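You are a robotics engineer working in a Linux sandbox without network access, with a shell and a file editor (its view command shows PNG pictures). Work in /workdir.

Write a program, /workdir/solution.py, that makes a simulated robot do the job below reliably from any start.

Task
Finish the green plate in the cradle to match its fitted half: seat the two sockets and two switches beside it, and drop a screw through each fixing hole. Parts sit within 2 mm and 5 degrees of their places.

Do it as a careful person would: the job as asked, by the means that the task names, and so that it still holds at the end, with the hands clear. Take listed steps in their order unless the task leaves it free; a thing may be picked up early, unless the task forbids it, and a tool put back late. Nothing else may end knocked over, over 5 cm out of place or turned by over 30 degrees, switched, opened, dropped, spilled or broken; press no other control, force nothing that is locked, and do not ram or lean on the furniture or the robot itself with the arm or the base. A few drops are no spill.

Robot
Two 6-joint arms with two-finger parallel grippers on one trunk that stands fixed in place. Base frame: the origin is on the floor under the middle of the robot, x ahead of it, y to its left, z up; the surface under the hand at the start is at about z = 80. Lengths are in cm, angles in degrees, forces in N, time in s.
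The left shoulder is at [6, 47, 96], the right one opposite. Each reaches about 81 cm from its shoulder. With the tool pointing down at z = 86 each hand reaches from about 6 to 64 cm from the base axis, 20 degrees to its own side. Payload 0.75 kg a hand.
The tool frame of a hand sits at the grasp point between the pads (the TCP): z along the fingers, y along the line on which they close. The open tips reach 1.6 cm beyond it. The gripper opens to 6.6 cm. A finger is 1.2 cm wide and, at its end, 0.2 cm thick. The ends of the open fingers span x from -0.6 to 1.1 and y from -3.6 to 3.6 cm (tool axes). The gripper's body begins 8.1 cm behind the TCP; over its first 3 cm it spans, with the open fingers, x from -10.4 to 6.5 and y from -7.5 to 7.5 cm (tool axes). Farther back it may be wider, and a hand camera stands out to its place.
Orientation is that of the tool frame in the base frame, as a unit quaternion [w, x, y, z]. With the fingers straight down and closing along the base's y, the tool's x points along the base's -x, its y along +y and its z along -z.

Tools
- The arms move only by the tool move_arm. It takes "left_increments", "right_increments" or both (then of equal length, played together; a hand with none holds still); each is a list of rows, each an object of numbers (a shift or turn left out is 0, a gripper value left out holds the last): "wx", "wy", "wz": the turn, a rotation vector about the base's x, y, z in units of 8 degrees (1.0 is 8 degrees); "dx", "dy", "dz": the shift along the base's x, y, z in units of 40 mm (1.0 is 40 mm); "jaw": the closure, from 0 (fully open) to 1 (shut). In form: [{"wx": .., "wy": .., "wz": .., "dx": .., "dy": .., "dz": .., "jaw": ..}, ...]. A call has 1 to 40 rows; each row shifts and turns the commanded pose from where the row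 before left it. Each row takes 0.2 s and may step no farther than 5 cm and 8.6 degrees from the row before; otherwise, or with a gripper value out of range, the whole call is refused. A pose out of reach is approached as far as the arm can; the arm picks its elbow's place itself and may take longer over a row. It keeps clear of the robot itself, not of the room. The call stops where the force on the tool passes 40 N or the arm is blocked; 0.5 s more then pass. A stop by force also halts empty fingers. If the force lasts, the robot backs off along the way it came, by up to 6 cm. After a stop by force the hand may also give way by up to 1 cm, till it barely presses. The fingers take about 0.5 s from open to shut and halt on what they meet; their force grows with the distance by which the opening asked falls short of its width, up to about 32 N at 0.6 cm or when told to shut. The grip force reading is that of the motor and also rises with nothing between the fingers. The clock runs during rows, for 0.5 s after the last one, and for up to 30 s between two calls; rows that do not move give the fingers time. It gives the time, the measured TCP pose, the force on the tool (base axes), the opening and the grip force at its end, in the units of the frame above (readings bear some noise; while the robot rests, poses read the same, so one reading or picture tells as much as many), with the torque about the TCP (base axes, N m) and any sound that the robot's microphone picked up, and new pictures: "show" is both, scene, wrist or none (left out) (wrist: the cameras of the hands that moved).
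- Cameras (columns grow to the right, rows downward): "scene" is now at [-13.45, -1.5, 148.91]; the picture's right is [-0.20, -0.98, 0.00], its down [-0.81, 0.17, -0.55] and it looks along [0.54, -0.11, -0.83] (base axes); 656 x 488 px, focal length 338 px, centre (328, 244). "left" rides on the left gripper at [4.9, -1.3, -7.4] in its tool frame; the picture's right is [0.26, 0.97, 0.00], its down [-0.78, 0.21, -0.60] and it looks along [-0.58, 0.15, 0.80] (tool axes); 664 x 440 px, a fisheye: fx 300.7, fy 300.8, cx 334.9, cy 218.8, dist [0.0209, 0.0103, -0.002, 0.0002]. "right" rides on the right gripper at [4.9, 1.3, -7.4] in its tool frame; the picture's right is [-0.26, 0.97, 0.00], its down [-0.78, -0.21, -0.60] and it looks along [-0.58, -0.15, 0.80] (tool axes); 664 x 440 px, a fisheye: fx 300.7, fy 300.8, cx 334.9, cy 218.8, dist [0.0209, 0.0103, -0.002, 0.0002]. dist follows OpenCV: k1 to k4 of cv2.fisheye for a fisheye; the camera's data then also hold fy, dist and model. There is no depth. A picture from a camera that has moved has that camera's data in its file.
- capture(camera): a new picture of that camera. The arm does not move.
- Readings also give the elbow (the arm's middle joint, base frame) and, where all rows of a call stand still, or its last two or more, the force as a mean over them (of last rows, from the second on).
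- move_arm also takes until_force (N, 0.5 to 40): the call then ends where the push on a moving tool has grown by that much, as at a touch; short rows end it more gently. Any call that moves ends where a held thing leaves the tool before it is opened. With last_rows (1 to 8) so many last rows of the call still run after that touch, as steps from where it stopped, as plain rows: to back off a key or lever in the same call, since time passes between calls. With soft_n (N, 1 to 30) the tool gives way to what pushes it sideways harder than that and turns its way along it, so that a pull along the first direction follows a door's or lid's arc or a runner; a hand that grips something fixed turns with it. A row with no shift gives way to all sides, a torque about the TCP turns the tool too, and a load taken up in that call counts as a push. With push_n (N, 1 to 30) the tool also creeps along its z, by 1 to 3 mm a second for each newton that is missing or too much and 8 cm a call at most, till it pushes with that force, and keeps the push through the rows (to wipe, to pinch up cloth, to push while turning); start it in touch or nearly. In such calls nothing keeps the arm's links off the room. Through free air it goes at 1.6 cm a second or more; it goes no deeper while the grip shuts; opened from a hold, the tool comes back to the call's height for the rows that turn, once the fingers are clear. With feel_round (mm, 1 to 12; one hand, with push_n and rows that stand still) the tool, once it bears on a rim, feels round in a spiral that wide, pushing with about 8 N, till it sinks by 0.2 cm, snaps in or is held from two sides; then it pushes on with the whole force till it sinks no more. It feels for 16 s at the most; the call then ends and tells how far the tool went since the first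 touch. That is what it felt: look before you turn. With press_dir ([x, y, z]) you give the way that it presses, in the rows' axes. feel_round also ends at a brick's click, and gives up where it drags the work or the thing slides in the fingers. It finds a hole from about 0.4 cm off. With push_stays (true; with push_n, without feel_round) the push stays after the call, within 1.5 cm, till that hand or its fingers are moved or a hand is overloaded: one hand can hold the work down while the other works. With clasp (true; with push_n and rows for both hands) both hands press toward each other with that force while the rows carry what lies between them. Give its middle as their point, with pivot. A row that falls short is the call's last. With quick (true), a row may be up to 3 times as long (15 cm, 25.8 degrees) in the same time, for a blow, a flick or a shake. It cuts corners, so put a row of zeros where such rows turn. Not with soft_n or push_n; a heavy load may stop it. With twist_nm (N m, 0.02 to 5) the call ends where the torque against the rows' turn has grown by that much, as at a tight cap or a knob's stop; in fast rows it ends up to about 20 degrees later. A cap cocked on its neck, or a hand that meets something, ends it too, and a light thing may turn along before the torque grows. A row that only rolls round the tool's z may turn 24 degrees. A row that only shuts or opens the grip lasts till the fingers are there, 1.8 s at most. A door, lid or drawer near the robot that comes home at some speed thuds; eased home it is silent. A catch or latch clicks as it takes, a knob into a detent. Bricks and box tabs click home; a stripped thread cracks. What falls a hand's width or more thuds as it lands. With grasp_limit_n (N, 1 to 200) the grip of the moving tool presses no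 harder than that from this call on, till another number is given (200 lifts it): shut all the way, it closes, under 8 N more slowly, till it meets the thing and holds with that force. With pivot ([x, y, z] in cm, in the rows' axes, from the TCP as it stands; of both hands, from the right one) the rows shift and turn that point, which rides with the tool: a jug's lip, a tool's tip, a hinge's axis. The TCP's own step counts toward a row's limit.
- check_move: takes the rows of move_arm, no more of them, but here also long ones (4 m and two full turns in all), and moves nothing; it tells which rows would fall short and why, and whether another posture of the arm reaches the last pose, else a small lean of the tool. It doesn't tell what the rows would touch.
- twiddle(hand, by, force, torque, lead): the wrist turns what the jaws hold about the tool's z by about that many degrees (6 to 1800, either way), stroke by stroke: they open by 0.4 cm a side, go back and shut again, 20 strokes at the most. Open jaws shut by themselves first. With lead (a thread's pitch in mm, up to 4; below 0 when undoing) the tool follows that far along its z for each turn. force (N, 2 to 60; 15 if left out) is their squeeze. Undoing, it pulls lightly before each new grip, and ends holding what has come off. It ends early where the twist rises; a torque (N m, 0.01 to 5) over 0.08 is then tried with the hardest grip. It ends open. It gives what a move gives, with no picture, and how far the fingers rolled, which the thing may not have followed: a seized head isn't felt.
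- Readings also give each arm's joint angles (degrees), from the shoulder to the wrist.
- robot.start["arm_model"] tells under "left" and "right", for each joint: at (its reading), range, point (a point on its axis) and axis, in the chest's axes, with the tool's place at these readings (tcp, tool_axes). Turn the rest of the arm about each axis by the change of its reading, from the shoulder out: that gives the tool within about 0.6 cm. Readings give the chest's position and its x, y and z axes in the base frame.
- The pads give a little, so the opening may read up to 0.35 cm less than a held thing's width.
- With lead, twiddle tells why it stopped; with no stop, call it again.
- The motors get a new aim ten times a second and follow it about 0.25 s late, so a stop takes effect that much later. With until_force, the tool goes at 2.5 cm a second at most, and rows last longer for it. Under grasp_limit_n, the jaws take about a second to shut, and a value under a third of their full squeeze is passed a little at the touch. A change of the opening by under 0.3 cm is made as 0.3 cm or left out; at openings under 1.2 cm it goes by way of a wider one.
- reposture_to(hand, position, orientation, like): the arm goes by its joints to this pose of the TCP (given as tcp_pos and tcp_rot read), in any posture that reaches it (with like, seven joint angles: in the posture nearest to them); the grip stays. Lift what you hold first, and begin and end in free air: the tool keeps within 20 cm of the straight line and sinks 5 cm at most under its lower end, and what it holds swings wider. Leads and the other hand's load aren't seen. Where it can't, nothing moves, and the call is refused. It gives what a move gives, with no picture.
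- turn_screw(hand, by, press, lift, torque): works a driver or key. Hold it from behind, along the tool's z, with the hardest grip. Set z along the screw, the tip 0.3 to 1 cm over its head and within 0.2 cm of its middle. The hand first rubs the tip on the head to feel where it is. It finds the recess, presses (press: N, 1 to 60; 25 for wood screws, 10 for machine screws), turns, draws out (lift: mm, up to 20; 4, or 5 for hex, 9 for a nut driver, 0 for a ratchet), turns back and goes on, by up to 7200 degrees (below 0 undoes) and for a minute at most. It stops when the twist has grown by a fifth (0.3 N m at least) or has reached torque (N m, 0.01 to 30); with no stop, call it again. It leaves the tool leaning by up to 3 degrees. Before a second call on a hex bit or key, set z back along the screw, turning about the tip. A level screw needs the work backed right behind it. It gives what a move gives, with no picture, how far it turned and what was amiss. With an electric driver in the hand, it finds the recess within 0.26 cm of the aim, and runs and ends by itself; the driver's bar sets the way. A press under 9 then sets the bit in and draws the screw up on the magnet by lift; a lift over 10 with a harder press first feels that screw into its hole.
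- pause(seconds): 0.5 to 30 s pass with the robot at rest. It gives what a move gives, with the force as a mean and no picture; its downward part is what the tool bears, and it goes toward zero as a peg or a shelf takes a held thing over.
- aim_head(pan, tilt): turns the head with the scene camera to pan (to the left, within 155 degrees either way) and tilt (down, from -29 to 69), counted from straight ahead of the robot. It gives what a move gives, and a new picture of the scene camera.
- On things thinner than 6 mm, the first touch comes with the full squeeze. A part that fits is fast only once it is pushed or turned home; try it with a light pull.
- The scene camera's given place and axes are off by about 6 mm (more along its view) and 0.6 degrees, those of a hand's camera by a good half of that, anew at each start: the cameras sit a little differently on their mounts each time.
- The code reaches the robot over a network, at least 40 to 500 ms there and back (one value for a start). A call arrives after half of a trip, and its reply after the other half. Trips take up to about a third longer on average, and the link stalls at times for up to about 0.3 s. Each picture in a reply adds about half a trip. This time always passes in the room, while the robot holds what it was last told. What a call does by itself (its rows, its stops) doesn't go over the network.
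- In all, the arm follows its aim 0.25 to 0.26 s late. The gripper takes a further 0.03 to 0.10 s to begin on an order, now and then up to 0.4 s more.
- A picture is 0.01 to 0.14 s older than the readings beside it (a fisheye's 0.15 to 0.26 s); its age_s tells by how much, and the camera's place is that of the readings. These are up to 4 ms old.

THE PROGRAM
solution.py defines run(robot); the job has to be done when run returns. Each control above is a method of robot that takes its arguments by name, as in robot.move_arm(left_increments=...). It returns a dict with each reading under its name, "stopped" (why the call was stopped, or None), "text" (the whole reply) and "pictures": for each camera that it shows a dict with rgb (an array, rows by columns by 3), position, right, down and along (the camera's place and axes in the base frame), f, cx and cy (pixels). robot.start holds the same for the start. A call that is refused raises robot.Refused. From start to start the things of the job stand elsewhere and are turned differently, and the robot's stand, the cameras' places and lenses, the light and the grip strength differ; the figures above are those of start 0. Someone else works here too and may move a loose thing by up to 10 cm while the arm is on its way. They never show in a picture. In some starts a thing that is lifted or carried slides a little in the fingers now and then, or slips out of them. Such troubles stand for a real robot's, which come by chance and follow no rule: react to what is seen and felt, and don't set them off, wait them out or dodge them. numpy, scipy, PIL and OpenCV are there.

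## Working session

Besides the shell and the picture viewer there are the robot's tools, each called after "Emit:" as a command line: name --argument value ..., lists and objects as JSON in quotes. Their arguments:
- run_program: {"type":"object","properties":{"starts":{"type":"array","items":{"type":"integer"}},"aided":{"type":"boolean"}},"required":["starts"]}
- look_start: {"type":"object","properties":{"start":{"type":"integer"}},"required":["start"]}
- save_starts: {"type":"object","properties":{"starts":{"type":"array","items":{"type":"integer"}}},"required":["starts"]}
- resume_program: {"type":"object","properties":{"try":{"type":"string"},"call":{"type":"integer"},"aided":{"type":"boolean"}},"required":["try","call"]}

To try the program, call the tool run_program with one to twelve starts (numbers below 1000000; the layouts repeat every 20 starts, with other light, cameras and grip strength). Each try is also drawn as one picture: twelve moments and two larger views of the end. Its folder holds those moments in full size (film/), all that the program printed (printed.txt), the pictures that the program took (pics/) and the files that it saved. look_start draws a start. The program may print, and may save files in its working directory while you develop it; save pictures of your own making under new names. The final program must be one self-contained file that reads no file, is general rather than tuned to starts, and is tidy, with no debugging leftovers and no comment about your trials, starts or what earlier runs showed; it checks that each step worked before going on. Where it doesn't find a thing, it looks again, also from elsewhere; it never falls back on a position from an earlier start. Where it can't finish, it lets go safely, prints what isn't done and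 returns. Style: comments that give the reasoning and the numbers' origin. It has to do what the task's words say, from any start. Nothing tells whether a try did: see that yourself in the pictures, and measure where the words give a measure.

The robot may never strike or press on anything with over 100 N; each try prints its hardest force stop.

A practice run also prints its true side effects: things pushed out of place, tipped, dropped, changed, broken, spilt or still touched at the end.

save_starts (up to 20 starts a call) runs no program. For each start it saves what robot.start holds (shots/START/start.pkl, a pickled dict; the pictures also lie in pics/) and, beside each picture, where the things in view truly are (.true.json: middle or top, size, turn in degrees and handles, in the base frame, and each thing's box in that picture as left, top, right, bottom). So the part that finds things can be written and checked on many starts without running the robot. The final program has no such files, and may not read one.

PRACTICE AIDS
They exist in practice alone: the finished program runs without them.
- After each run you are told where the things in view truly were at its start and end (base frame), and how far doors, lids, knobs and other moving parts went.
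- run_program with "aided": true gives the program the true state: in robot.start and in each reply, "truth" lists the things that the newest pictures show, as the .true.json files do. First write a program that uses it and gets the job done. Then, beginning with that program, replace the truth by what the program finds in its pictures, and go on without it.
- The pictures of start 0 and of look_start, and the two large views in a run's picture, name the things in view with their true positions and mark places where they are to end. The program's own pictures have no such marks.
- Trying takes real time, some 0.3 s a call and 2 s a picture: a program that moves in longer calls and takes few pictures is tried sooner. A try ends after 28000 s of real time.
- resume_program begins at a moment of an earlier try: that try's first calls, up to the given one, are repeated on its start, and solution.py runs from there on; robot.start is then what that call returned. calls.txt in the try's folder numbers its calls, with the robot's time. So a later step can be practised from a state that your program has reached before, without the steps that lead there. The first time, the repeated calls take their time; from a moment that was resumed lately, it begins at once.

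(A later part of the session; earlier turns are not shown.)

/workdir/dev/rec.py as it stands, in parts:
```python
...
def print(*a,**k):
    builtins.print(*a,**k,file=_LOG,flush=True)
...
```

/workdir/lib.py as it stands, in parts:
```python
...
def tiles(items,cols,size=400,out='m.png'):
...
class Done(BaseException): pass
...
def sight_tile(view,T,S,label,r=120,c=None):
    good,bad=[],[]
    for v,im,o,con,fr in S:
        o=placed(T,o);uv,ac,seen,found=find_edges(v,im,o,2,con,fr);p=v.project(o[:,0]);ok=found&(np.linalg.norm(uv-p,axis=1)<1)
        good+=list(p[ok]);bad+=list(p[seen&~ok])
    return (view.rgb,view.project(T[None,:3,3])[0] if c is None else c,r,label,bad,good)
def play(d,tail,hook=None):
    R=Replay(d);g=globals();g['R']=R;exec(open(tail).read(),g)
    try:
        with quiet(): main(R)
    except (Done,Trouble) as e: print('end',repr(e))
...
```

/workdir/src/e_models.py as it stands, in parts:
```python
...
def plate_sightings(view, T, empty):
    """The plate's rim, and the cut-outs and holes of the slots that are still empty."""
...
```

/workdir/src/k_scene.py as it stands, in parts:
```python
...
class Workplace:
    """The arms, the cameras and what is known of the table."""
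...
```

Emit:
run_program --starts '[40,41,43,44,45,46,47,48,49,50,51,52]' --aided true

```text
start 40: the program ran to its end; ended at 940 s after 408 calls; force stops 0; side effects: none; picture: runs/019_start40/film.png
truly, at the start (base frame, cm): six amp socket middle [53.3, -0.4, 81.0], turned 172.0 degrees; fixing screw middle [23.8, -28.4, 80.9], turned 98.0 degrees; fixing screw middle [22.2, -32.7, 80.9], turned -166.0 degrees; piano switch middle [37.0, 12.4, 81.2], turned -2.0 degrees; fixing screw middle [27.6, -41.4, 80.9], turned -108.0 degrees; fixing screw middle [30.4, -47.7, 80.9], turned -25.0 degrees; piano switch middle [51.3, 19.0, 81.2], turned -112.0 degrees; six amp socket middle [27.0, 9.4, 81.0], turned -108.0 degrees; half-fitted plate middle [37.8, -10.0, 82.4], turned -90.0 degrees; cover plate middle [56.8, -28.4, 80.1], turned 164.0 degrees
truly, at the end (base frame, cm): six amp socket middle [37.7, -21.7, 82.3], turned -89.0 degrees; fixing screw middle [35.4, -21.7, 82.6], turned 121.0 degrees; fixing screw middle [35.5, -15.9, 82.6], turned -90.0 degrees; piano switch middle [37.8, -15.9, 82.5], turned 90.0 degrees; fixing screw middle [40.0, -21.7, 82.6], turned -9.0 degrees; fixing screw middle [35.5, -18.1, 82.6], turned 53.0 degrees; piano switch middle [37.8, -18.1, 82.5], turned -91.0 degrees; fixing screw middle [40.0, -15.9, 82.6], turned -70.0 degrees; fixing screw middle [40.1, -18.2, 82.6], turned -44.0 degrees; six amp socket middle [37.8, -12.4, 82.3], turned -90.0 degrees; fixing screw middle [35.5, -12.3, 82.6], turned -49.0 degrees; fixing screw middle [40.1, -12.4, 82.6], turned -40.0 degrees; half-fitted plate middle [37.8, -10.0, 82.4], turned -90.0 degrees; cover plate middle [56.8, -28.4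, 80.1], turned 164.0 degrees; cover plate middle [73.5, -33.2, 84.7], turned -127.0 degrees; narrow varnished back box middle [73.5, -33.2, 82.3], turned -127.0 degrees
truly, parts that move: fan regulator knob turns from 0 (shut) to 240 (open) degrees: 0 at the start, 0 to 0 on the way, 0 at the end; red fan regulator board second rocker turns from -8 (shut) to 8 (open) degrees: -8 at the start, -8 to -8 on the way, -8 at the end; red fan regulator board first rocker turns from -8 (shut) to 8 (open) degrees: -8 at the start, -8 to -8 on the way, -8 at the end
VERDICT OK

start 41: the program ran to its end; ended at 1169 s after 432 calls; force stops 0; side effects: none; picture: runs/019_start41/film.png
truly, at the start (base frame, cm): six amp socket middle [55.8, 3.3, 81.0], turned -116.0 degrees; fixing screw middle [31.6, -38.4, 80.8], turned 172.0 degrees; fixing screw middle [29.1, -42.0, 80.9], turned 72.0 degrees; piano switch middle [24.7, 18.3, 81.2], turned -94.0 degrees; fixing screw middle [23.7, -46.0, 80.9], turned 114.0 degrees; fixing screw middle [29.2, -36.5, 80.9], turned -85.0 degrees; piano switch middle [39.9, 10.5, 81.2], turned 72.0 degrees; six amp socket middle [27.3, 8.7, 81.0], turned 172.0 degrees; half-fitted plate middle [37.8, -15.0, 82.4], turned -90.0 degrees; cover plate middle [56.8, -33.4, 80.1], turned 164.0 degrees
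truly, at the end (base frame, cm): six amp socket middle [37.8, -26.7, 82.3], turned -90.0 degrees; fixing screw middle [31.6, -38.4, 80.8], turned 172.0 degrees; fixing screw middle [35.5, -23.1, 82.6], turned 129.0 degrees; piano switch middle [37.8, -23.2, 82.5], turned 90.0 degrees; fixing screw middle [35.5, -20.8, 82.6], turned 148.0 degrees; fixing screw middle [40.1, -23.2, 82.6], turned -44.0 degrees; piano switch middle [37.8, -20.8, 82.5], turned 89.0 degrees; fixing screw middle [40.1, -17.3, 82.6], turned -42.0 degrees; fixing screw middle [35.5, -17.3, 82.6], turned -49.0 degrees; six amp socket middle [37.8, -17.3, 82.3], turned -89.0 degrees; fixing screw middle [40.1, -20.8, 82.6], turned -62.0 degrees; fixing screw middle [40.1, -26.7, 82.6], turned 46.0 degrees; half-fitted plate middle [37.8, -15.0, 82.4], turned -90.0 degrees; cover plate middle [56.8, -33.4, 80.1], turned 164.0 degrees; cover plate middle [73.5, -38.2, 84.7], turned -127.0 degrees; narrow varnished back box middle [73.5, -38.2, 82.3], turned -127.0 degrees
truly, parts that move: fan regulator knob turns from 0 (shut) to 240 (open) degrees: 0 at the start, 0 to 0 on the way, 0 at the end; red fan regulator board second rocker turns from -8 (shut) to 8 (open) degrees: -8 at the start, -8 to -8 on the way, -8 at the end; red fan regulator board first rocker turns from -8 (shut) to 8 (open) degrees: -8 at the start, -8 to -8 on the way, -8 at the end
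305 the fingers have no room at a screw
307 a screw is not where it was seen
373 the fingers have no room at a screw
401 the fingers have no room at a screw
429 the fingers have no room at a screw
gave up 429 the fingers have no room at a screw
VERDICT (1, [(-2.3, -11.63, [])])

start 43: the simulator could not run this start; take another

start 44: the simulator could not run this start; take another

start 45: the program ran to its end; ended at 595 s after 197 calls; force stops 0; side effects: none; picture: runs/019_start45/film.png
truly, at the start (base frame, cm): six amp socket middle [49.9, -12.6, 81.0], turned -56.0 degrees; fixing screw middle [24.8, -36.9, 80.9], turned 179.0 degrees; fixing screw middle [24.4, -51.4, 80.9], turned 131.0 degrees; piano switch middle [29.9, 9.8, 81.2], turned -72.0 degrees; piano switch middle [55.7, -4.5, 81.2], turned 113.0 degrees; six amp socket middle [38.6, 1.1, 81.0], turned 149.0 degrees; half-fitted plate middle [37.8, -25.0, 82.4], turned -90.0 degrees
truly, at the end (base frame, cm): six amp socket middle [37.8, -27.3, 82.3], turned -90.0 degrees; fixing screw middle [24.8, -36.9, 80.9], turned 179.0 degrees; piano switch middle [37.8, -30.8, 82.5], turned -90.0 degrees; fixing screw middle [40.9, -65.6, 80.9], turned 55.0 degrees; fixing screw middle [31.4, -59.4, 80.9], turned 154.0 degrees; piano switch middle [37.8, -33.1, 82.5], turned 90.0 degrees; fixing screw middle [36.3, -47.3, 81.7], turned -90.0 degrees; fixing screw middle [36.3, -50.1, 81.7], turned -90.0 degrees; six amp socket middle [37.8, -36.6, 82.3], turned -90.0 degrees; fixing screw middle [28.9, -51.8, 80.9], turned 43.0 degrees; fixing screw middle [45.2, -64.4, 80.2], turned 178.0 degrees; half-fitted plate middle [37.8, -25.0, 82.4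], turned -90.0 degrees; cover plate middle [56.8, -43.4, 80.1], turned 164.0 degrees; cover plate middle [73.5, -48.2, 84.7], turned -127.0 degrees; narrow varnished back box middle [73.5, -48.2, 82.3], turned -127.0 degrees; upturned back box middle [75.1, -12.6, 82.3], turned -143.0 degrees
truly, parts that move: fan regulator knob turns from 0 (shut) to 240 (open) degrees: 0 at the start, 0 to 0 on the way, 0 at the end; red fan regulator board second rocker turns from -8 (shut) to 8 (open) degrees: -8 at the start, -8 to -8 on the way, -8 at the end; red fan regulator board first rocker turns from -8 (shut) to 8 (open) degrees: -8 at the start, -8 to -8 on the way, -8 at the end; blue switchboard second rocker turns from -8 (shut) to 8 (open) degrees: -8 at the start, -8 to -8 on the way, -8 at the end; blue switchboard first rocker turns from -8 (shut) to 8 (open) degrees: -8 at the start, -8 to -8 on the way, -8 at the end; red switchboard second rocker turns from -8 (shut) to 8 (open) degrees: 8 at the start, 8 to 8 on the way, 8 at the end; red switchboard first rocker turns from -8 (shut) to 8 (open) degrees: -8 at the start, -8 to -8 on the way, -8 at the end
174 the switch does not sit in its slot
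183 the switch is not where it was seen
187 no loose part is in view
190 no loose part is in view
194 the switch is not where it was seen
gave up 194 the switch is not where it was seen
VERDICT (8, [(2.3, -2.33, []), (-2.3, -2.33, [])])

start 46: the program did not end by itself; ended at 130 s after 44 calls; force stops 0; side effects: gp socket4 is still touched; picture: runs/019_start46/film.png
truly, at the start (base frame, cm): six amp socket middle [43.4, 0.3, 81.0], turned 60.0 degrees; fixing screw middle [24.7, -36.5, 80.9], turned 37.0 degrees; fixing screw middle [22.2, -54.4, 80.9], turned -10.0 degrees; piano switch middle [33.3, 3.9, 81.2], turned -19.0 degrees; fixing screw middle [33.3, -52.9, 81.7], turned -90.0 degrees; fixing screw middle [27.2, -54.5, 80.9], turned 57.0 degrees; piano switch middle [42.8, 12.7, 81.2], turned -135.0 degrees; fixing screw middle [28.8, -39.6, 80.9], turned 111.0 degrees; six amp socket middle [25.9, -8.1, 81.0], turned 148.0 degrees; fixing screw middle [34.0, -44.0, 80.9], turned -96.0 degrees; half-fitted plate middle [37.8, -25.0, 82.4], turned -90.0 degrees; cover plate middle [56.8, -43.4, 80.1], turned 164.0 degrees; upturned back box middle [75.1, -12.6, 82.3], turned -143.0 degrees
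truly, at the end (base frame, cm): six amp socket middle [43.4, 0.3, 81.0], turned 60.0 degrees; piano switch middle [33.3, 3.9, 81.2], turned -19.0 degrees; piano switch middle [42.8, 12.7, 81.2], turned -135.0 degrees; six amp socket middle [26.0, -7.9, 82.0], turned 148.0 degrees; half-fitted plate middle [37.8, -25.0, 82.4], turned -90.0 degrees
truly, parts that move: fan regulator knob turns from 0 (shut) to 240 (open) degrees: 0 at the start, 0 to 0 on the way, 0 at the end; red fan regulator board second rocker turns from -8 (shut) to 8 (open) degrees: -8 at the start, -8 to -8 on the way, -8 at the end

start 47: the program did not end by itself; ended at 1018 s after 387 calls; force stops 0; side effects: none; picture: runs/019_start47/film.png
truly, at the start (base frame, cm): six amp socket middle [54.6, -22.5, 81.0], turned 35.0 degrees; piano switch middle [41.6, -1.3, 81.2], turned -66.0 degrees; piano switch middle [51.0, -8.0, 81.2], turned -166.0 degrees; six amp socket middle [30.7, -15.6, 81.0], turned -83.0 degrees; half-fitted plate middle [42.8, -30.0, 82.4], turned -90.0 degrees
truly, at the end (base frame, cm): six amp socket middle [42.8, -41.7, 82.3], turned -91.0 degrees; fixing screw middle [45.1, -41.7, 82.6], turned 53.0 degrees; piano switch middle [42.8, -35.8, 82.5], turned -90.0 degrees; fixing screw middle [40.5, -35.8, 82.6], turned -15.0 degrees; fixing screw middle [45.1, -35.8, 82.6], turned 63.0 degrees; piano switch middle [42.7, -38.2, 82.5], turned -90.0 degrees; fixing screw middle [40.5, -32.4, 82.6], turned -10.0 degrees; fixing screw middle [45.0, -32.4, 82.6], turned -50.0 degrees; six amp socket middle [42.7, -32.4, 82.3], turned -90.0 degrees; fixing screw middle [40.4, -38.2, 82.6], turned -178.0 degrees; fixing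 screw middle [45.0, -38.1, 82.6], turned -12.0 degrees; cover plate middle [61.8, -48.4, 80.1], turned 164.0 degrees; half-fitted plate middle [42.8, -30.0, 82.4], turned -90.0 degrees; cover plate middle [78.5, -53.2, 84.7], turned -127.0 degrees; narrow varnished back box middle [78.5, -53.2, 82.3], turned -127.0 degrees; fan regulator board middle [84.5, -24.7, 82.7], turned -143.0 degrees
truly, parts that move: fan regulator knob turns from 0 (shut) to 240 (open) degrees: 0 at the start, 0 to 0 on the way, 0 at the end; red fan regulator board second rocker turns from -8 (shut) to 8 (open) degrees: -8 at the start, -8 to -8 on the way, -8 at the end; red fan regulator board first rocker turns from -8 (shut) to 8 (open) degrees: -8 at the start, -8 to -8 on the way, -8 at the end
307 the fingers have no room at a screw
338 a screw is not where it was seen
367 the fingers have no room at a screw

start 48: the program did not end by itself; ended at 70 s after 31 calls; force stops 0; side effects: none; picture: runs/019_start48/film.png
truly, at the start (base frame, cm): six amp socket middle [57.1, 12.3, 81.0], turned -141.0 degrees; fixing screw middle [35.5, -27.3, 80.9], turned -168.0 degrees; fixing screw middle [43.3, -35.1, 81.7], turned -90.0 degrees; piano switch middle [42.2, 24.8, 81.2], turned 60.0 degrees; fixing screw middle [39.0, -49.8, 80.9], turned -166.0 degrees; fixing screw middle [36.2, -46.1, 80.9], turned -93.0 degrees; piano switch middle [67.6, 14.5, 81.2], turned -38.0 degrees; six amp socket middle [43.7, 13.2, 81.0], turned 84.0 degrees; fixing screw middle [50.0, -36.3, 80.9], turned 64.0 degrees; half-fitted plate middle [47.8, -10.0, 82.4], turned -90.0 degrees
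truly, at the end (base frame, cm): six amp socket middle [57.1, 12.3, 81.0], turned -141.0 degrees; fixing screw middle [35.5, -27.3, 80.9], turned -168.0 degrees; fixing screw middle [43.3, -35.1, 81.7], turned -90.0 degrees; piano switch middle [42.2, 24.8, 81.2], turned 60.0 degrees; piano switch middle [67.6, 14.5, 81.2], turned -38.0 degrees; six amp socket middle [43.7, 13.2, 81.0], turned 84.0 degrees; fixing screw middle [50.0, -36.3, 80.9], turned 64.0 degrees; half-fitted plate middle [47.8, -10.0, 82.4], turned -90.0 degrees; cover plate middle [66.8, -28.4, 80.1], turned 164.0 degrees
truly, parts that move: fan regulator knob turns from 0 (shut) to 240 (open) degrees: 0 at the start, 0 to 0 on the way, 0 at the end

start 49: the program ran to its end; ended at 882 s after 361 calls; force stops 0; side effects: none; picture: runs/019_start49/film.png
truly, at the start (base frame, cm): six amp socket middle [48.6, -3.4, 81.0], turned -93.0 degrees; fixing screw middle [27.2, -33.8, 80.9], turned -66.0 degrees; piano switch middle [29.9, 7.4, 81.2], turned 49.0 degrees; fixing screw middle [26.7, -41.4, 80.9], turned -128.0 degrees; fixing screw middle [27.5, -48.1, 80.9], turned -28.0 degrees; piano switch middle [45.9, 10.6, 81.2], turned -105.0 degrees; six amp socket middle [39.1, 4.1, 81.0], turned -179.0 degrees; fixing screw middle [42.8, -49.9, 80.9], turned 159.0 degrees; half-fitted plate middle [37.8, -20.0, 82.4], turned -90.0 degrees; cover plate middle [56.8, -38.4, 80.1], turned 164.0 degrees
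truly, at the end (base frame, cm): six amp socket middle [37.8, -22.3, 82.3], turned -90.0 degrees; fixing screw middle [46.1, -25.6, 80.9], turned -83.0 degrees; fixing screw middle [27.2, -33.8, 80.9], turned -66.0 degrees; piano switch middle [37.8, -25.8, 82.5], turned 90.0 degrees; piano switch middle [37.8, -28.1, 82.5], turned -89.0 degrees; fixing screw middle [36.3, -45.1, 81.7], turned -90.0 degrees; six amp socket middle [37.8, -31.6, 82.3], turned -90.0 degrees; fixing screw middle [42.8, -49.9, 80.9], turned 159.0 degrees; half-fitted plate middle [37.8, -20.0, 82.4], turned -90.0 degrees; cover plate middle [56.8, -38.4, 80.1], turned 164.0 degrees; cover plate middle [73.5, -43.2, 84.7], turned -127.0 degrees; narrow varnished back box middle [73.5, -43.2, 82.3], turned -127.0 degrees; upturned back box middle [75.1, -7.6, 82.3], turned -143.0 degrees; fan regulator knob middle [79.5, -14.7, 86.4], turned to 0.0 degrees (shut 0.0, open 240.0); fan regulator board middle [79.5, -14.7, 82.7], turned -143.0 degrees; red fan regulator board second rocker middle [82.6, -12.3, 85.4], turned to -8.0 degrees (shut -8.0, open 8.0)
truly, parts that move: fan regulator knob turns from 0 (shut) to 240 (open) degrees: 0 at the start, 0 to 0 on the way, 0 at the end; red fan regulator board first rocker turns from -8 (shut) to 8 (open) degrees: -8 at the start, -8 to -8 on the way, -8 at the end; red fan regulator board second rocker turns from -8 (shut) to 8 (open) degrees: -8 at the start, -8 to -8 on the way, -8 at the end; blue switchboard second rocker turns from -8 (shut) to 8 (open) degrees: -8 at the start, -8 to -8 on the way, -8 at the end
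345 the switch does not sit in its slot
349 no loose part is in view
352 no loose part is in view
355 no loose part is in view
358 no loose part is in view
gave up 358 no loose part is in view
VERDICT (8, [(2.3, -2.33, []), (-2.3, -2.33, [])])

start 50: the simulator could not run this start; take another

start 51: the program ran to its end; ended at 1149 s after 467 calls; force stops 0; side effects: none; picture: runs/019_start51/film.png
truly, at the start (base frame, cm): six amp socket middle [40.5, 1.6, 81.0], turned -103.0 degrees; fixing screw middle [24.6, -37.2, 80.9], turned -73.0 degrees; piano switch middle [26.6, 7.3, 81.2], turned 6.0 degrees; fixing screw middle [28.0, -55.9, 80.9], turned 76.0 degrees; fixing screw middle [25.0, -51.1, 80.9], turned -12.0 degrees; piano switch middle [45.6, 14.8, 81.2], turned -120.0 degrees; six amp socket middle [25.9, -3.1, 81.0], turned 54.0 degrees; half-fitted plate middle [37.8, -20.0, 82.4], turned -90.0 degrees
truly, at the end (base frame, cm): six amp socket middle [37.8, -31.6, 82.3], turned -90.0 degrees; fixing screw middle [35.6, -28.0, 82.6], turned -102.0 degrees; fixing screw middle [40.1, -31.5, 82.6], turned 3.0 degrees; piano switch middle [37.9, -25.8, 82.5], turned -90.0 degrees; fixing screw middle [35.6, -22.2, 82.6], turned 105.0 degrees; fixing screw middle [40.2, -25.8, 82.6], turned 134.0 degrees; piano switch middle [37.9, -28.0, 82.5], turned -90.0 degrees; fixing screw middle [44.8, -43.7, 80.2], turned 96.0 degrees; fixing screw middle [40.2, -22.3, 82.6], turned 123.0 degrees; six amp socket middle [37.9, -22.2, 82.3], turned -90.0 degrees; fixing screw middle [35.5, -25.8, 82.6], turned -175.0 degrees; fixing screw middle [40.2, -28.0, 82.6], turned -80.0 degrees; half-fitted plate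 middle [37.8, -20.0, 82.4], turned -90.0 degrees; cover plate middle [56.8, -38.4, 80.1], turned 164.0 degrees; cover plate middle [73.5, -43.2, 84.7], turned -127.0 degrees; narrow varnished back box middle [73.5, -43.2, 82.3], turned -127.0 degrees
truly, parts that move: fan regulator knob turns from 0 (shut) to 240 (open) degrees: 0 at the start, 0 to 0 on the way, 0 at the end; red fan regulator board second rocker turns from -8 (shut) to 8 (open) degrees: -8 at the start, -8 to -8 on the way, -8 at the end; red fan regulator board first rocker turns from -8 (shut) to 8 (open) degrees: -8 at the start, -8 to -8 on the way, -8 at the end
333 a screw is not where it was seen
374 the fingers do not hold a screw's head
408 no loose screw is in view
436 no loose screw is in view
464 no loose screw is in view
gave up 464 no loose screw is in view
VERDICT (1, [(-2.3, -11.63, [])])

start 52: the program ran to its end; ended at 1487 s after 513 calls; force stops 0; side effects: none; picture: runs/019_start52/film.png
truly, at the start (base frame, cm): six amp socket middle [41.4, 2.5, 81.0], turned 151.0 degrees; fixing screw middle [27.0, -56.1, 80.9], turned 90.0 degrees; piano switch middle [32.7, 12.2, 81.2], turned -73.0 degrees; fixing screw middle [23.9, -40.1, 80.9], turned 174.0 degrees; piano switch middle [52.0, 11.8, 81.2], turned 96.0 degrees; fixing screw middle [30.6, -36.2, 80.9], turned -120.0 degrees; six amp socket middle [25.5, -7.5, 81.0], turned -39.0 degrees; fixing screw middle [26.4, -49.3, 80.9], turned -15.0 degrees; half-fitted plate middle [37.8, -25.0, 82.4], turned -90.0 degrees
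truly, at the end (base frame, cm): six amp socket middle [37.8, -36.6, 82.3], turned -90.0 degrees; fixing screw middle [40.1, -36.6, 82.6], turned -1.0 degrees; fixing screw middle [40.1, -30.8, 82.6], turned 157.0 degrees; piano switch middle [37.8, -30.8, 82.5], turned -90.0 degrees; fixing screw middle [40.3, -57.3, 80.2], turned -102.0 degrees; piano switch middle [37.8, -33.1, 82.5], turned 90.0 degrees; fixing screw middle [40.1, -33.0, 82.6], turned -112.0 degrees; fixing screw middle [35.5, -33.1, 82.6], turned 98.0 degrees; six amp socket middle [37.8, -27.3, 82.3], turned -90.0 degrees; fixing screw middle [35.5, -27.3, 82.6], turned 90.0 degrees; fixing screw middle [35.5, -30.8, 82.6], turned -50.0 degrees; half-fitted plate middle [37.8, -25.0, 82.4], turned -90.0 degrees; cover plate middle [56.8, -43.4, 80.1], turned 164.0 degrees; cover plate middle [73.5, -48.2, 84.7], turned -127.0 degrees; narrow varnished back box middle [73.5, -48.2, 82.3], turned -127.0 degrees; upturned back box middle [75.1, -12.6, 82.3], turned -143.0 degrees
truly, parts that move: fan regulator knob turns from 0 (shut) to 240 (open) degrees: 0 at the start, 0 to 0 on the way, 0 at the end; red fan regulator board second rocker turns from -8 (shut) to 8 (open) degrees: -8 at the start, -8 to -8 on the way, -8 at the end; red fan regulator board first rocker turns from -8 (shut) to 8 (open) degrees: -8 at the start, -8 to -8 on the way, -8 at the end; yellow switchboard second rocker turns from -8 (shut) to 8 (open) degrees: -8 at the start, -8 to -8 on the way, -8 at the end
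395 no loose screw is in view
423 no loose screw is in view
451 no loose screw is in view
479 no loose screw is in view
509 a screw is not where it was seen
gave up 510 a screw is not where it was seen
VERDICT (2, [(2.3, -2.33, []), (-2.3, -11.63, [])])
```

```bash
cd /workdir; ls -la --time-style=full-iso runs/019_start4[3678] runs/019_start50 | cut -c24-; for s in 46 47 48; do tail -3 runs/019_start$s/printed.txt | cut -c1-200; tail -3 runs/019_start$s/calls.txt | cut -c1-200; tail -3 runs/019_start$s/log.txt | cut -c1-200; done; grep -h "^cpu" runs/019*/log.txt; dmesg 2>/dev/null | tail -20; free -m
```

```text
nt   4096 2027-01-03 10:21:48.284212680 +0000 .
nt   4096 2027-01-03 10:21:46.092212599 +0000 ..
nt   4096 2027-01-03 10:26:34.904223155 +0000 .link
nt    733 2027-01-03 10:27:14.060224586 +0000 log.txt
nt   4096 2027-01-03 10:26:34.900223155 +0000 pics
nt      0 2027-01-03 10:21:46.052212598 +0000 printed.txt
nt 102823 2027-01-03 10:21:45.672326806 +0000 solution.py



nt    4096 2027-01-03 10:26:49.848223702 +0000 .
nt    4096 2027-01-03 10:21:46.092212599 +0000 ..
nt     819 1970-01-01 00:00:00.000000000 +0000 calls.txt
nt    4096 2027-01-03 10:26:49.764223698 +0000 film
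nt 1435073 1970-01-01 00:00:00.000000000 +0000 film.png
nt    1711 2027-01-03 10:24:07.888217782 +0000 log.txt
nt    4096 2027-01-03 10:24:07.642824564 +0000 pics
nt       0 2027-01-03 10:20:26.324209684 +0000 printed.txt
nt  102823 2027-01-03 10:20:26.011460214 +0000 solution.py



nt    4096 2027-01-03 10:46:43.048267312 +0000 .
nt    4096 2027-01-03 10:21:46.092212599 +0000 ..
nt    7883 1970-01-01 00:00:00.000000000 +0000 calls.txt
nt    4096 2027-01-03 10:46:43.000267310 +0000 film
nt 1511859 1970-01-01 00:00:00.000000000 +0000 film.png
nt   14699 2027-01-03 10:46:26.952266724 +0000 log.txt
nt   12288 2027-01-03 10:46:26.728266716 +0000 pics
nt     117 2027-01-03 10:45:46.976265263 +0000 printed.txt
nt  102823 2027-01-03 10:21:03.681261569 +0000 solution.py



nt    4096 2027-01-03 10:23:52.792217230 +0000 .
nt    4096 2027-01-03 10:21:46.092212599 +0000 ..
nt     565 1970-01-01 00:00:00.000000000 +0000 calls.txt
nt    4096 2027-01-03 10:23:52.592217223 +0000 film
nt 1343915 1970-01-01 00:00:00.000000000 +0000 film.png
nt     735 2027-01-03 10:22:48.828214892 +0000 log.txt
nt    4096 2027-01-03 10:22:15.906331854 +0000 pics
nt       0 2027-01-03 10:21:02.564912925 +0000 printed.txt
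nt  102823 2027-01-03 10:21:02.248849114 +0000 solution.py



nt   4096 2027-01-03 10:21:48.084212672 +0000 .
nt   4096 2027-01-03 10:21:46.092212599 +0000 ..
nt   4096 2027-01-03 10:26:34.916223156 +0000 .link
nt    735 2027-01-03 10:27:18.984224766 +0000 log.txt
nt   4096 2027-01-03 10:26:34.912223156 +0000 pics
nt      0 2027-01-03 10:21:46.101654000 +0000 printed.txt
nt 102823 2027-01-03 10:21:45.760036041 +0000 solution.py
42 126.6 s move_arm
43 126.9 s capture
44 129.7 s move_arm
   settle 0 [ 0.02 -0.08 -0.06]
  gripped 5.54 5.6
   look 43 right True 55 0.95 [-0.01  0.    0.  ]
307 the fingers have no room at a screw
338 a screw is not where it was seen
367 the fingers have no room at a screw
385 1012.6 s capture
386 1017.2 s move_arm
387 1017.8 s capture
   look 383 right True 142 0.97 [-0.03  0.02 -0.01]
   look 385 right True 128 1.0 [ 0.01 -0.01  0.01]
   look 387 right True 148 0.97 [-0.01  0.   -0.01]
29 65.6 s capture
30 69.7 s move_arm
31 69.8 s capture
scale 0.9934236418943173 [0.993 0.993 0.998 1.    1.019 0.998 1.    0.994 0.993 0.993 0.994 0.992 0.994 0.993] [0.04 0.02 0.   0.   0.   0.   0.   0.01 0.   0.13 0.36 0.02 0.41 0.01]
fit plate [-0.011  0.055  0.    -0.    -0.    -0.   ] 0.94 3900
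block [(np.float32(0.88), array([ -3.152, -26.403]))]
cpu 106
cpu 125
cpu 81
cpu 90
cpu 128
cpu 141
               total        used        free      shared  buff/cache   available
Mem:            3984         328        3475          13         403        3656
Swap:              0           0           0
```

```bash
cd /workdir && for s in 45 49; do echo "### $s"; grep -v "settle\|  look\|^plate\|^found\|holes" runs/019_start$s/log.txt | sed -n '10,200p' | cut -c1-120 | awk '/Trying/{print;exit} 1' | tail -$([ $s = 45 ] && echo 12 || echo 105); done
```

```text
### 45
  measure switch [ 50.69 -19.8   82.05] 11.6 0.67 [85, 26]
  measure switch [ 50.7  -19.8   82.05] 11.7 0.68 [98, 98]
  gripped 5.57 5.6
  hold True [-0.01  0.    0.01 -0.01 -0.02  0.  ] slide -0.01 rest 0.0
fit plate [ 0.03   0.186 -0.     0.     0.    -0.002] 0.99 230
  down [0.24 0.04 1.53] 0.26
  hold True [-0.03 -0.    0.03  0.   -4.96  0.01] slide -0.01 rest 0.1
fit plate [ 0.001 -0.008 -0.     0.     0.    -0.   ] 1.0 225
  down [-0.03 -0.19  0.63] 0.27
  down [-0.02 -0.18  0.26] 0.27
  seated [-0.06 -0.25 -0.01  0.5   0.15 -0.12] 0.96 121
Trying again: the switch does not sit in its slot.
### 49
  down [ 0.03 -0.04  0.62] 0.23
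  down [ 0.03 -0.06  0.29] 0.23
  seated [ 0.02 -0.12  0.01  2.07 -0.24 -0.36] 0.95 137
===== 57 3 8
pick socket right False [[0.98, 0.0, -0.21], [0.0, -1.0, -0.0], [-0.21, 0.0, -0.98]]
  measure socket [48.62 -3.74 82.05] -3.3 0.86 [140, 23, 201, 10, 96, 39, 76, 38]
  measure socket [48.61 -3.74 82.06] -3.3 0.9 [152, 14, 209, 14, 209, 15, 147, 14]
  gripped 4.35 4.5
  stage [ 49.8 -19.2  80. ] 0
  hold True [ 0.    0.   -0.01  0.01  0.01 -0.01] slide -0.0 rest 0.0
===== 82 3 8
pick socket right True [[-0.0, 1.0, 0.0], [1.0, 0.0, 0.0], [0.0, 0.0, -1.0]]
  measure socket [ 49.71 -19.31  82.06] -16.3 0.86 [151, 14, 187, 13, 88, 38, 60, 38]
  measure socket [ 49.7  -19.31  82.07] -16.3 0.84 [138, 14, 182, 17, 183, 14, 140, 14]
  gripped 5.54 5.6
  hold True [-0.01 -0.   -0.    0.02  0.01 -0.02] slide -0.01 rest 0.0
fit plate [ 0.013 -0.036  0.     0.     0.    -0.   ] 0.97 199
  down [-0.    0.02  0.74] 0.23
  down [-0.01  0.01  0.27] 0.23
  seated [-0.01 -0.07  0.01 -0.06 -0.27 -0.11] 1.0 218
===== 111 2 8
pick socket right True [[-0.0, 1.0, 0.0], [0.98, 0.0, -0.21], [-0.21, 0.0, -0.98]]
  measure socket [39.13  3.85 82.05] -89.2 0.81 [124, 20, 191, 20, 133, 34, 190, 35]
  measure socket [39.11  3.85 82.06] -89.3 0.8 [146, 32, 189, 36, 188, 17, 130, 13]
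  gripped 5.54 5.6
  hold True [ 0.04 -0.01 -0.21  0.01 -0.02  0.01] slide -0.11 rest 0.7
fit plate [ 0.02   0.032  0.     0.    -0.     0.001] 0.93 250
  down [ 0.04 -0.01  0.71] 0.28
  down [-0.06  0.    0.36] 0.28
  seated [-0.04 -0.09  0.01  0.08 -0.43 -0.61] 1.0 236
===== 141 1 8
pick switch left False [[-0.0, -1.0, 0.0], [-1.0, 0.0, 0.0], [0.0, 0.0, -1.0]]
  measure switch [45.95 10.26 82.06] 165.2 0.79 [100, 22]
  measure switch [45.95 10.26 82.06] 165.1 0.83 [120, 119]
  gripped 5.54 5.6
  stage [26.8  0.8 80. ] 0
  hold True [ 0.01  0.01  0.01  0.   -4.96 -0.01] slide 0.03 rest 0.0
===== 167 1 8
pick switch right True [[-0.0, 1.0, 0.0], [1.0, 0.0, 0.0], [0.0, 0.0, -1.0]]
  measure switch [26.92  1.14 82.06] 141.8 0.75 [94, 83]
  measure switch [26.91  1.14 82.06] 141.8 0.81 [116, 107]
  gripped 5.54 5.6
  hold True [ 0.   -0.01 -0.03  0.02 -4.98 -0.03] slide -0.03 rest 0.0
fit plate [-0.009  0.209  0.     0.     0.    -0.001] 1.0 231
  down [0.29 0.17 1.47] 0.17
  hold True [-0.01  0.    0.04  0.02 -4.96 -0.05] slide 0.03 rest 0.0
fit plate [ 0.008  0.038 -0.     0.     0.    -0.   ] 1.0 226
  down [0.26 0.17 1.45] 0.14
  hold False [-0.03 -0.01 -0.    0.   -9.96 -0.01] slide -0.04 rest 0.1
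fit plate [ 0.005 -0.003 -0.     0.     0.     0.   ] 0.91 230
  stage [26.8  0.  80. ] 0
  hold False [ 0.05  0.01 -0.02  0.01  5.   -0.01] slide 0.06 rest 0.7
===== 207 1 8
pick switch right True [[-0.0, -1.0, 0.0], [-1.0, 0.0, 0.0], [0.0, 0.0, -1.0]]
  measure switch [26.72 -0.37 82.05] 37.3 0.69 [87, 86]
  measure switch [26.73 -0.4  82.06] 37.5 0.58 [84, 84]
  gripped 5.54 5.6
  hold True [ 0.01 -0.01  0.    0.02  0.   -0.03] slide 0.01 rest 0.0
fit plate [-0.001 -0.016 -0.     0.     0.    -0.   ] 0.95 229
  down [0.14 0.18 1.46] 0.16
  hold True [-0.01 -0.   -0.01 -0.01 -4.99  0.01] slide -0.02 rest 0.0
fit plate [ 0.     0.021 -0.     0.     0.     0.   ] 0.99 225
  down [0.25 0.16 1.46] 0.18
  hold False [-0.   -0.    0.   -0.01 -9.94  0.04] slide -0.0 rest 0.0
fit plate [ 0.002  0.004 -0.     0.     0.    -0.   ] 0.9 224
  stage [26.8  0.  80. ] 0
  hold False [-0.    0.02 -0.03 -0.03  9.94  0.04] slide -0.04 rest 0.0
===== 250 1 8
pick switch right True [[-0.0, -1.0, 0.0], [-1.0, 0.0, 0.0], [0.0, 0.0, -1.0]]
  measure switch [26.87  0.01 82.05] 34.6 0.7 [88, 88]
  measure switch [26.87  0.02 82.06] 34.5 0.68 [86, 86]
  gripped 5.54 5.6
  hold True [-0.02  0.    0.    0.01 -0.01 -0.03] slide -0.03 rest 0.1
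fit plate [-0.005 -0.024 -0.     0.    -0.     0.   ] 1.0 226
  down [0.15 0.19 1.48] 0.23
  hold True [-0.02  0.01  0.01 -0.01 -4.96  0.04] slide -0.02 rest 0.1
fit plate [ 0.002  0.025 -0.     0.     0.    -0.   ] 1.0 224
  down [0.22 0.16 1.47] 0.25
  hold False [-0.04  0.    0.03 -0.01 -9.94  0.04] slide -0.03 rest 0.2
fit plate [ 0.    -0.025 -0.     0.     0.     0.   ] 0.89 222
  stage [26.8  0.  80. ] 0
  hold False [ 0.01  0.    0.01 -0.01  4.99  0.02] slide 0.03 rest 0.0
===== 292 1 8
pick switch right True [[-0.0, -1.0, 0.0], [-1.0, 0.0, 0.0], [0.0, 0.0, -1.0]]
  measure switch [26.86 -0.32 82.05] 33.9 0.7 [88, 88]
  measure switch [26.86 -0.33 82.06] 34.0 0.7 [88, 87]
  gripped 5.54 5.6
  hold True [ 0.01 -0.02  0.    0.01 -0.   -0.01] slide 0.02 rest 0.0
fit plate [ 0.001  0.018 -0.     0.     0.    -0.   ] 1.0 228
  down [0.17 0.18 1.48] 0.11
  hold False [-0.01  0.01 -0.01 -0.01 -9.95  0.02] slide -0.02 rest 0.0
fit plate [ 0.     0.012 -0.     0.     0.     0.   ] 0.91 230
  stage [26.8  0.  80. ] 0
  hold False [-0.    0.01 -0.   -0.01  9.94  0.02] slide -0.01 rest 0.0
===== 322 1 8
pick switch right True [[-0.0, -1.0, 0.0], [-1.0, 0.0, 0.0], [0.0, 0.0, -1.0]]
  measure switch [26.87 -0.24 82.05] 34.9 0.7 [88, 88]
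  measure switch [26.87 -0.27 82.06] 34.9 0.65 [90, 93]
  gripped 5.54 5.6
  hold True [ 0.01 -0.    0.    0.02  0.   -0.03] slide 0.01 rest 0.0
fit plate [ 0.    -0.027 -0.     0.    -0.    -0.   ] 1.0 229
  down [-0.11 -0.19  0.7 ] 0.15
  down [-0.   -0.14  0.19] 0.15
  seated [ 0.01 -0.22  0.01  0.22 -0.45  0.26] 0.63 80
Trying again: the switch does not sit in its slot.
```

```bash
cd /workdir && grep -n -B6 "fit plate \[-0.009  0.209" runs/019_start49/log.txt | grep look; cat > t.py <<'E'
exec(open('lib.py').read())
it=[]
_f=Workplace.fit_plate
def f(self,views,reaches):
    T=self.plate;r=_f(self,views,reaches)
    if len(views)==1:
        v=views[0]
        it.append(sight_tile(v,T,plate_sightings(v,T,self.empty),R.n,200,(332,200)))
        if len(self.empty)==1:
            it.append(sight_tile(v,self.plate,plate_sightings(v,T,self.empty),R.n,200,(332,200)));raise Done()
    return r
Workplace.fit_plate=f
play('019_start49','dev/t_full.py')
tiles(it[-3:],3,600)
import resource;print(resource.getrusage(0).ru_maxrss/1e3)
E
python3 t.py
```

```text
155-   look 177 right True 86 0.92 [-0. -0.  0.]
156-   look 180 right True 68 0.99 [ 0.01 -0.02 -0.05]
end Done()
602.452
```

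View /workdir/m.png

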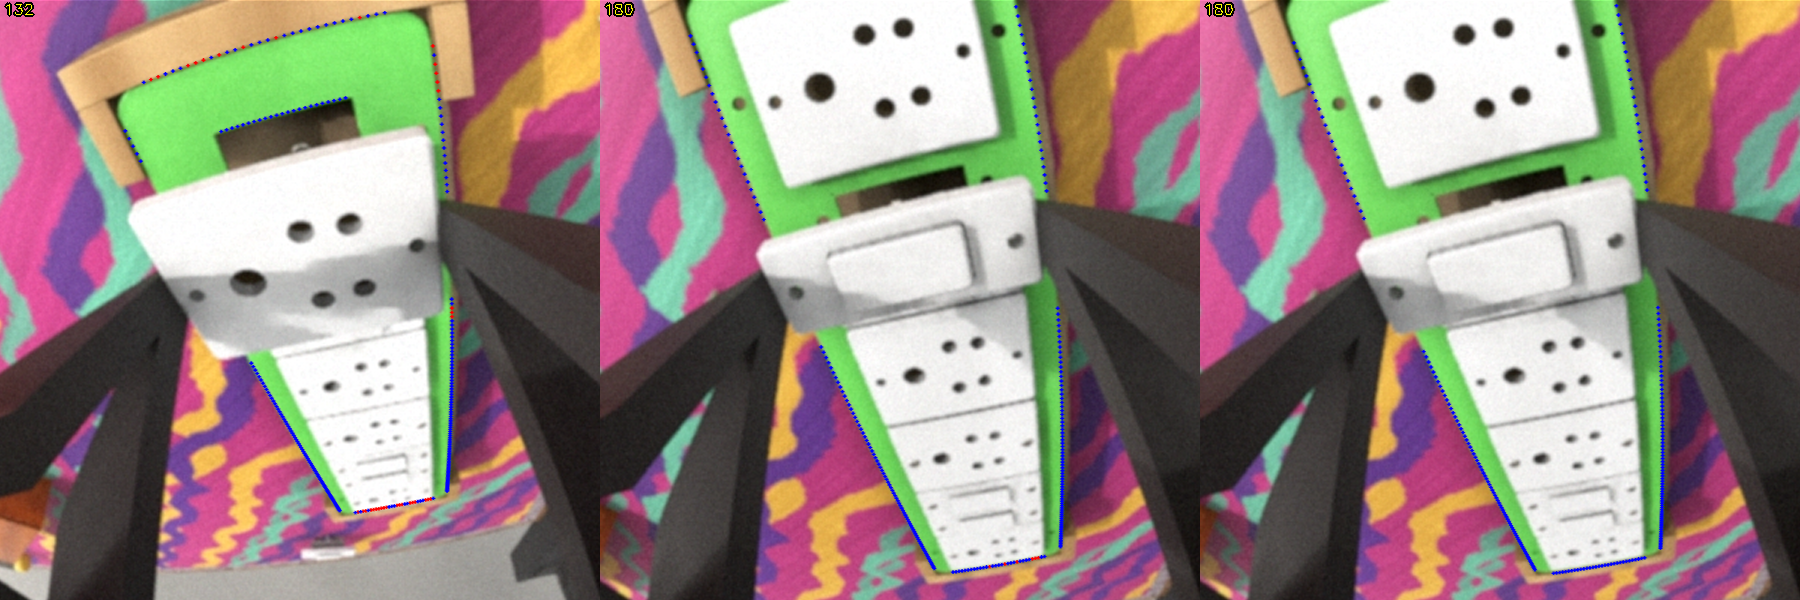

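```bash
cd /workdir && for s in 51 52 47 41; do echo "### $s"; grep "^screws" runs/019_start$s/log.txt | cut -c1-420;  grep -v "settle\|  look\|^plate\|^found\|holes\|    on\|^screw\|  hole" runs/019_start$s/log.txt | awk '/===== [0-9]+ 0 [1-3]/{f=1} f' | cut -c1-130 | head -32; done; grep -h state runs/019*/log.txt | awk '{print $5,$7,$9}' | tr '\n' ';'
```

```text
### 51
screws [(0.71, 0, [43.8, -56.1, 81.7]), (0.69, 0, [26.8, -46.4, 81.6]), (0.67, 0, [33.4, -45.1, 82.5]), (0.64, 0, [24.9, -37.1, 81.6]), (0.64, 0, [28.0, -56.0, 81.8]), (0.54, 0, [25.1, -51.0, 81.8]), (0.53, 0, [33.6, -63.6, 81.7]), (0.4, 1, [42.9, -42.0, 80.3])]
screws [(0.39, 1, [43.0, -42.0, 80.3])]
screws []
screws []
screws []
===== 289 0 3
grasp [ 26.8  -46.42  81.65] False cost 5 1.6 axis [0.34 0.   0.94] room 3.65
  seen [(0.83, array([-0.02, -0.02,  0.  ]), 0)]
  gripped 0.44 [ 0.18  0.01 -0.54]
  held 299 [ 0.23  0.   -0.51] slant 18.1 lean 1.5 score 392 tip moved [-0.    0.04  0.05]
  peck 305 [ 0.07 -0.03 -0.16]
  state -8.11 -2.3 middle 0.17 around 0.3 width 0.54
===== 311 0 2
grasp [ 24.91 -37.12  81.65] False cost 5 1.6 axis [0.34 0.   0.94] room 5.8
  seen [(0.74, array([ 0.02, -0.06,  0.  ]), 0)]
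  gripped 0.43 [ 0.18  0.03 -0.57]
  held 321 [ 0.28  0.   -0.52] slant 18.1 lean 1.5 score 388 tip moved [0.04 0.04 0.07]
  peck 325 [ 0.03 -0.01 -0.25]
  state -11.63 2.3 middle 0.24 around 0.34 width 0.62
===== 331 0 1
grasp [ 42.91 -42.02  80.28] True cost 20 1.6 axis [ 1.   -0.    0.09] room 2.39
  seen [(0.49, array([1.42, 0.66, 0.  ]), 170)]
Trying again: a screw is not where it was seen.
===== 334 0 1
grasp [ 42.96 -42.03  80.28] True cost 20 1.6 axis [1.   0.   0.09] room 2.41
  seen [(0.5, array([-0., -0.,  0.]), 0)]
  gripped 0.16 [ 0.05 -0.22 -0.24]
Trying again: the fingers do not hold a screw's head.
===== 380 0 1
Trying again: no loose screw is in view.
===== 408 0 1
Trying again: no loose screw is in view.
===== 436 0 1
cpu 128
### 52
screws [(0.75, 0, [26.9, -49.3, 81.7]), (0.74, 0, [31.1, -46.2, 81.6]), (0.68, 0, [27.6, -56.0, 81.7]), (0.57, 0, [42.8, -52.0, 81.7]), (0.55, 0, [31.1, -36.2, 81.7]), (0.5, 0, [24.4, -40.0, 81.8]), (0.44, 1, [40.3, -51.0, 80.3])]
screws []
screws []
screws []
screws []
screws [(0.36, 0, [61.3, -43.2, 81.4]), (0.35, 1, [44.4, -27.4, 80.3])]
===== 314 0 3
grasp [ 31.1  -46.2   81.65] False cost 3 1.6 axis [0.34 0.   0.94] room 0.59
  seen [(0.81, array([ 0.08, -0.04,  0.  ]), 0)]
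  gripped 0.42 [ 0.08  0.07 -0.52]
  held 324 [ 0.16  0.   -0.47] slant 17.1 lean 3.5 score 274 tip moved [-0.01  0.1   0.07]
  peck 331 [ 0.21  0.04 -0.1 ]
  state -8.11 -2.3 middle 0.1 around 0.19 width 0.54
===== 338 0 2
grasp [ 40.28 -51.03  80.28] True cost 26 1.6 axis [ 1.   -0.    0.09] room 0.56
  seen [(0.46, array([-0.  , -0.09,  0.  ]), 0)]
  gripped 0.44 [ 0.19 -0.03 -0.21]
  straighten from 85 tilt 45 at [0.  6.9 0.3] 18
  held 355 [ 0.29  0.   -0.16] slant 14.0 lean 0.0 score 194 tip moved [-0.07  0.    0.1 ]
  peck 360 [ 0.17  0.08 -0.14]
  state -11.63 2.3 middle 0.22 around 0.21 width 0.6
===== 367 0 1
Trying again: no loose screw is in view.
===== 395 0 1
Trying again: no loose screw is in view.
===== 423 0 1
Trying again: no loose screw is in view.
===== 451 0 1
Trying again: no loose screw is in view.
===== 479 0 1
grasp [ 61.32 -43.21  81.45] False cost 0 1.6 axis [0.34 0.   0.94] room 6.88
  seen [(0.0, array([ 0.4 , -0.18,  0.  ]), 0)]
cpu 141
### 47
screws [(0.71, 0, [41.0, -55.1, 82.5]), (0.71, 0, [31.5, -57.7, 81.7]), (0.68, 0, [33.2, -60.2, 81.7]), (0.67, 0, [41.1, -52.3, 82.5]), (0.67, 0, [39.9, -69.8, 81.7]), (0.65, 0, [32.0, -48.6, 81.6]), (0.56, 1, [37.5, -45.5, 80.3]), (0.54, 0, [40.0, -62.8, 81.8])]
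screws [(0.52, 1, [36.5, -46.2, 80.3])]
screws [(0.46, 1, [37.5, -45.5, 80.3])]
===== 255 0 3
grasp [ 39.94 -69.85  81.7 ] False cost 0 1.6 axis [0.34 0.   0.94] room 5.15
  seen [(0.83, array([0.02, 0.  , 0.  ]), 0)]
  gripped 0.43 [ 0.19 -0.09 -0.47]
  held 268 [ 0.25 -0.   -0.44] slant 17.2 lean -5.0 score 275 tip moved [-0.03 -0.15  0.05]
  peck 274 [ 0.05 -0.11 -0.18]
  state -8.11 -2.3 middle 0.23 around 0.15 width 0.6
===== 281 0 2
grasp [ 31.96 -48.65  81.65] False cost 2 1.6 axis [0.34 0.   0.94] room 3.59
  seen [(0.84, array([ 0.06, -0.04,  0.  ]), 0)]
  gripped 0.41 [ 0.17  0.06 -0.56]
  held 295 [ 0.23  0.   -0.53] slant 19.2 lean 3.5 score 281 tip moved [0.02 0.1  0.04]
  peck 301 [-0.03  0.12 -0.19]
  state -11.63 2.3 middle 0.06 around 0.15 width 0.64
===== 307 0 1
Trying again: the fingers have no room at a screw.
===== 307 0 1
grasp [ 36.51 -46.2   80.28] True cost 132 1.6 axis [ 1.   -0.    0.09] room 0.07
  seen [(0.17, array([-0.11, -0.07,  0.  ]), 12)]
Trying again: a screw is not where it was seen.
===== 339 0 1
Trying again: the fingers have no room at a screw.
===== 367 0 1
### 41
screws [(0.8, 0, [23.7, -46.0, 81.7]), (0.77, 0, [29.3, -36.6, 81.7]), (0.76, 0, [31.9, -38.7, 81.6]), (0.74, 0, [29.1, -42.2, 81.7]), (0.73, 0, [36.4, -37.6, 82.5]), (0.72, 0, [36.3, -40.4, 82.5]), (0.72, 0, [36.3, -43.2, 82.5]), (0.53, 1, [39.1, -45.3, 80.3]), (0.52, 0, [19.9, -34.1, 81.0])]
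screws [(0.74, 0, [31.9, -38.7, 81.6])]
screws [(0.7, 0, [31.9, -38.7, 81.6])]
screws [(0.74, 0, [31.9, -38.7, 81.6])]
===== 281 0 3
grasp [ 29.14 -42.18  81.7 ] False cost 2 1.6 axis [0.34 0.   0.94] room 1.79
  seen [(0.87, array([ 0.02, -0.02,  0.  ]), 0)]
  gripped 0.42 [ 0.07  0.02 -0.47]
  held 292 [ 0.19  0.   -0.4 ] slant 17.0 lean -1.5 score 336 tip moved [ 0.04 -0.04  0.09]
  peck 299 [ 0.05 -0.02 -0.22]
  state -8.11 -2.3 middle 0.21 around 0.34 width 0.58
===== 305 0 2
Trying again: the fingers have no room at a screw.
===== 305 0 2
grasp [ 19.95 -34.13  81.05] False cost 16 1.6 axis [0.5  0.   0.87] room 4.83
  seen [(0.0, array([-0.06,  0.02,  0.  ]), 0)]
Trying again: a screw is not where it was seen.
===== 308 0 2
grasp [ 39.13 -45.32  80.28] True cost 58 1.25 axis [-1.   -0.    0.09] room 0.57
  seen [(0.58, array([0.09, 0.12, 0.  ]), 3)]
  gripped 0.45 [ 0.2   0.17 -0.02]
  straighten from -85 tilt 35 at [-0.   6.6 -0. ] 12
  held 326 [0.3  0.   0.03] slant 29.0 lean 3.0 score 379 tip moved [ 0.34  0.09 -0.06]
  straighten from 29 tilt 1 at [3.9 0.  0.5] 34
  held 335 [0.3  0.   0.03] slant 17.0 lean 3.0 score 348 tip moved [-0.09  0.09  0.03]
  peck 339 [ 0.   -0.09 -0.22]
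  state -11.63 2.3 middle 0.35 around 0.21 width 0.5
===== 345 0 1
Trying again: the fingers have no room at a screw.
===== 373 0 1
Trying again: the fingers have no room at a screw.
===== 401 0 1
cpu 125
0.24 0.33 0.52;0.28 0.39 0.5;0.38 0.26 0.52;0.23 0.42 0.54;0.27 0.32 0.5;0.21 0.36 0.52;0.39 0.21 0.5;0.25 0.43 0.52;0.4 0.32 0.52;0.27 0.34 0.5;0.29 0.37 0.56;0.28 0.36 0.56;0.23 0.3 0.54;0.21 0.34 0.58;0.35 0.21 0.5;0.2 0.14 0.6;0.19 0.21 0.56;0.17 0.18 0.62;0.07 0.15 0.54;0.02 0.26 0.6;0.23 0.15 0.6;0.06 0.15 0.64;0.38 0.33 0.52;0.3 0.27 0.5;0.42 0.33 0.52;0.32 0.24 0.48;0.23 0.37 0.58;0.17 0.3 0.54;0.24 0.34 0.62;0.3 0.29 0.56;0.29 0.2 0.48;0.36 0.24 0.56;0.16 0.12 0.46;0.22 0.26 0.56;0.1 0.19 0.54;0.22 0.21 0.6;
```

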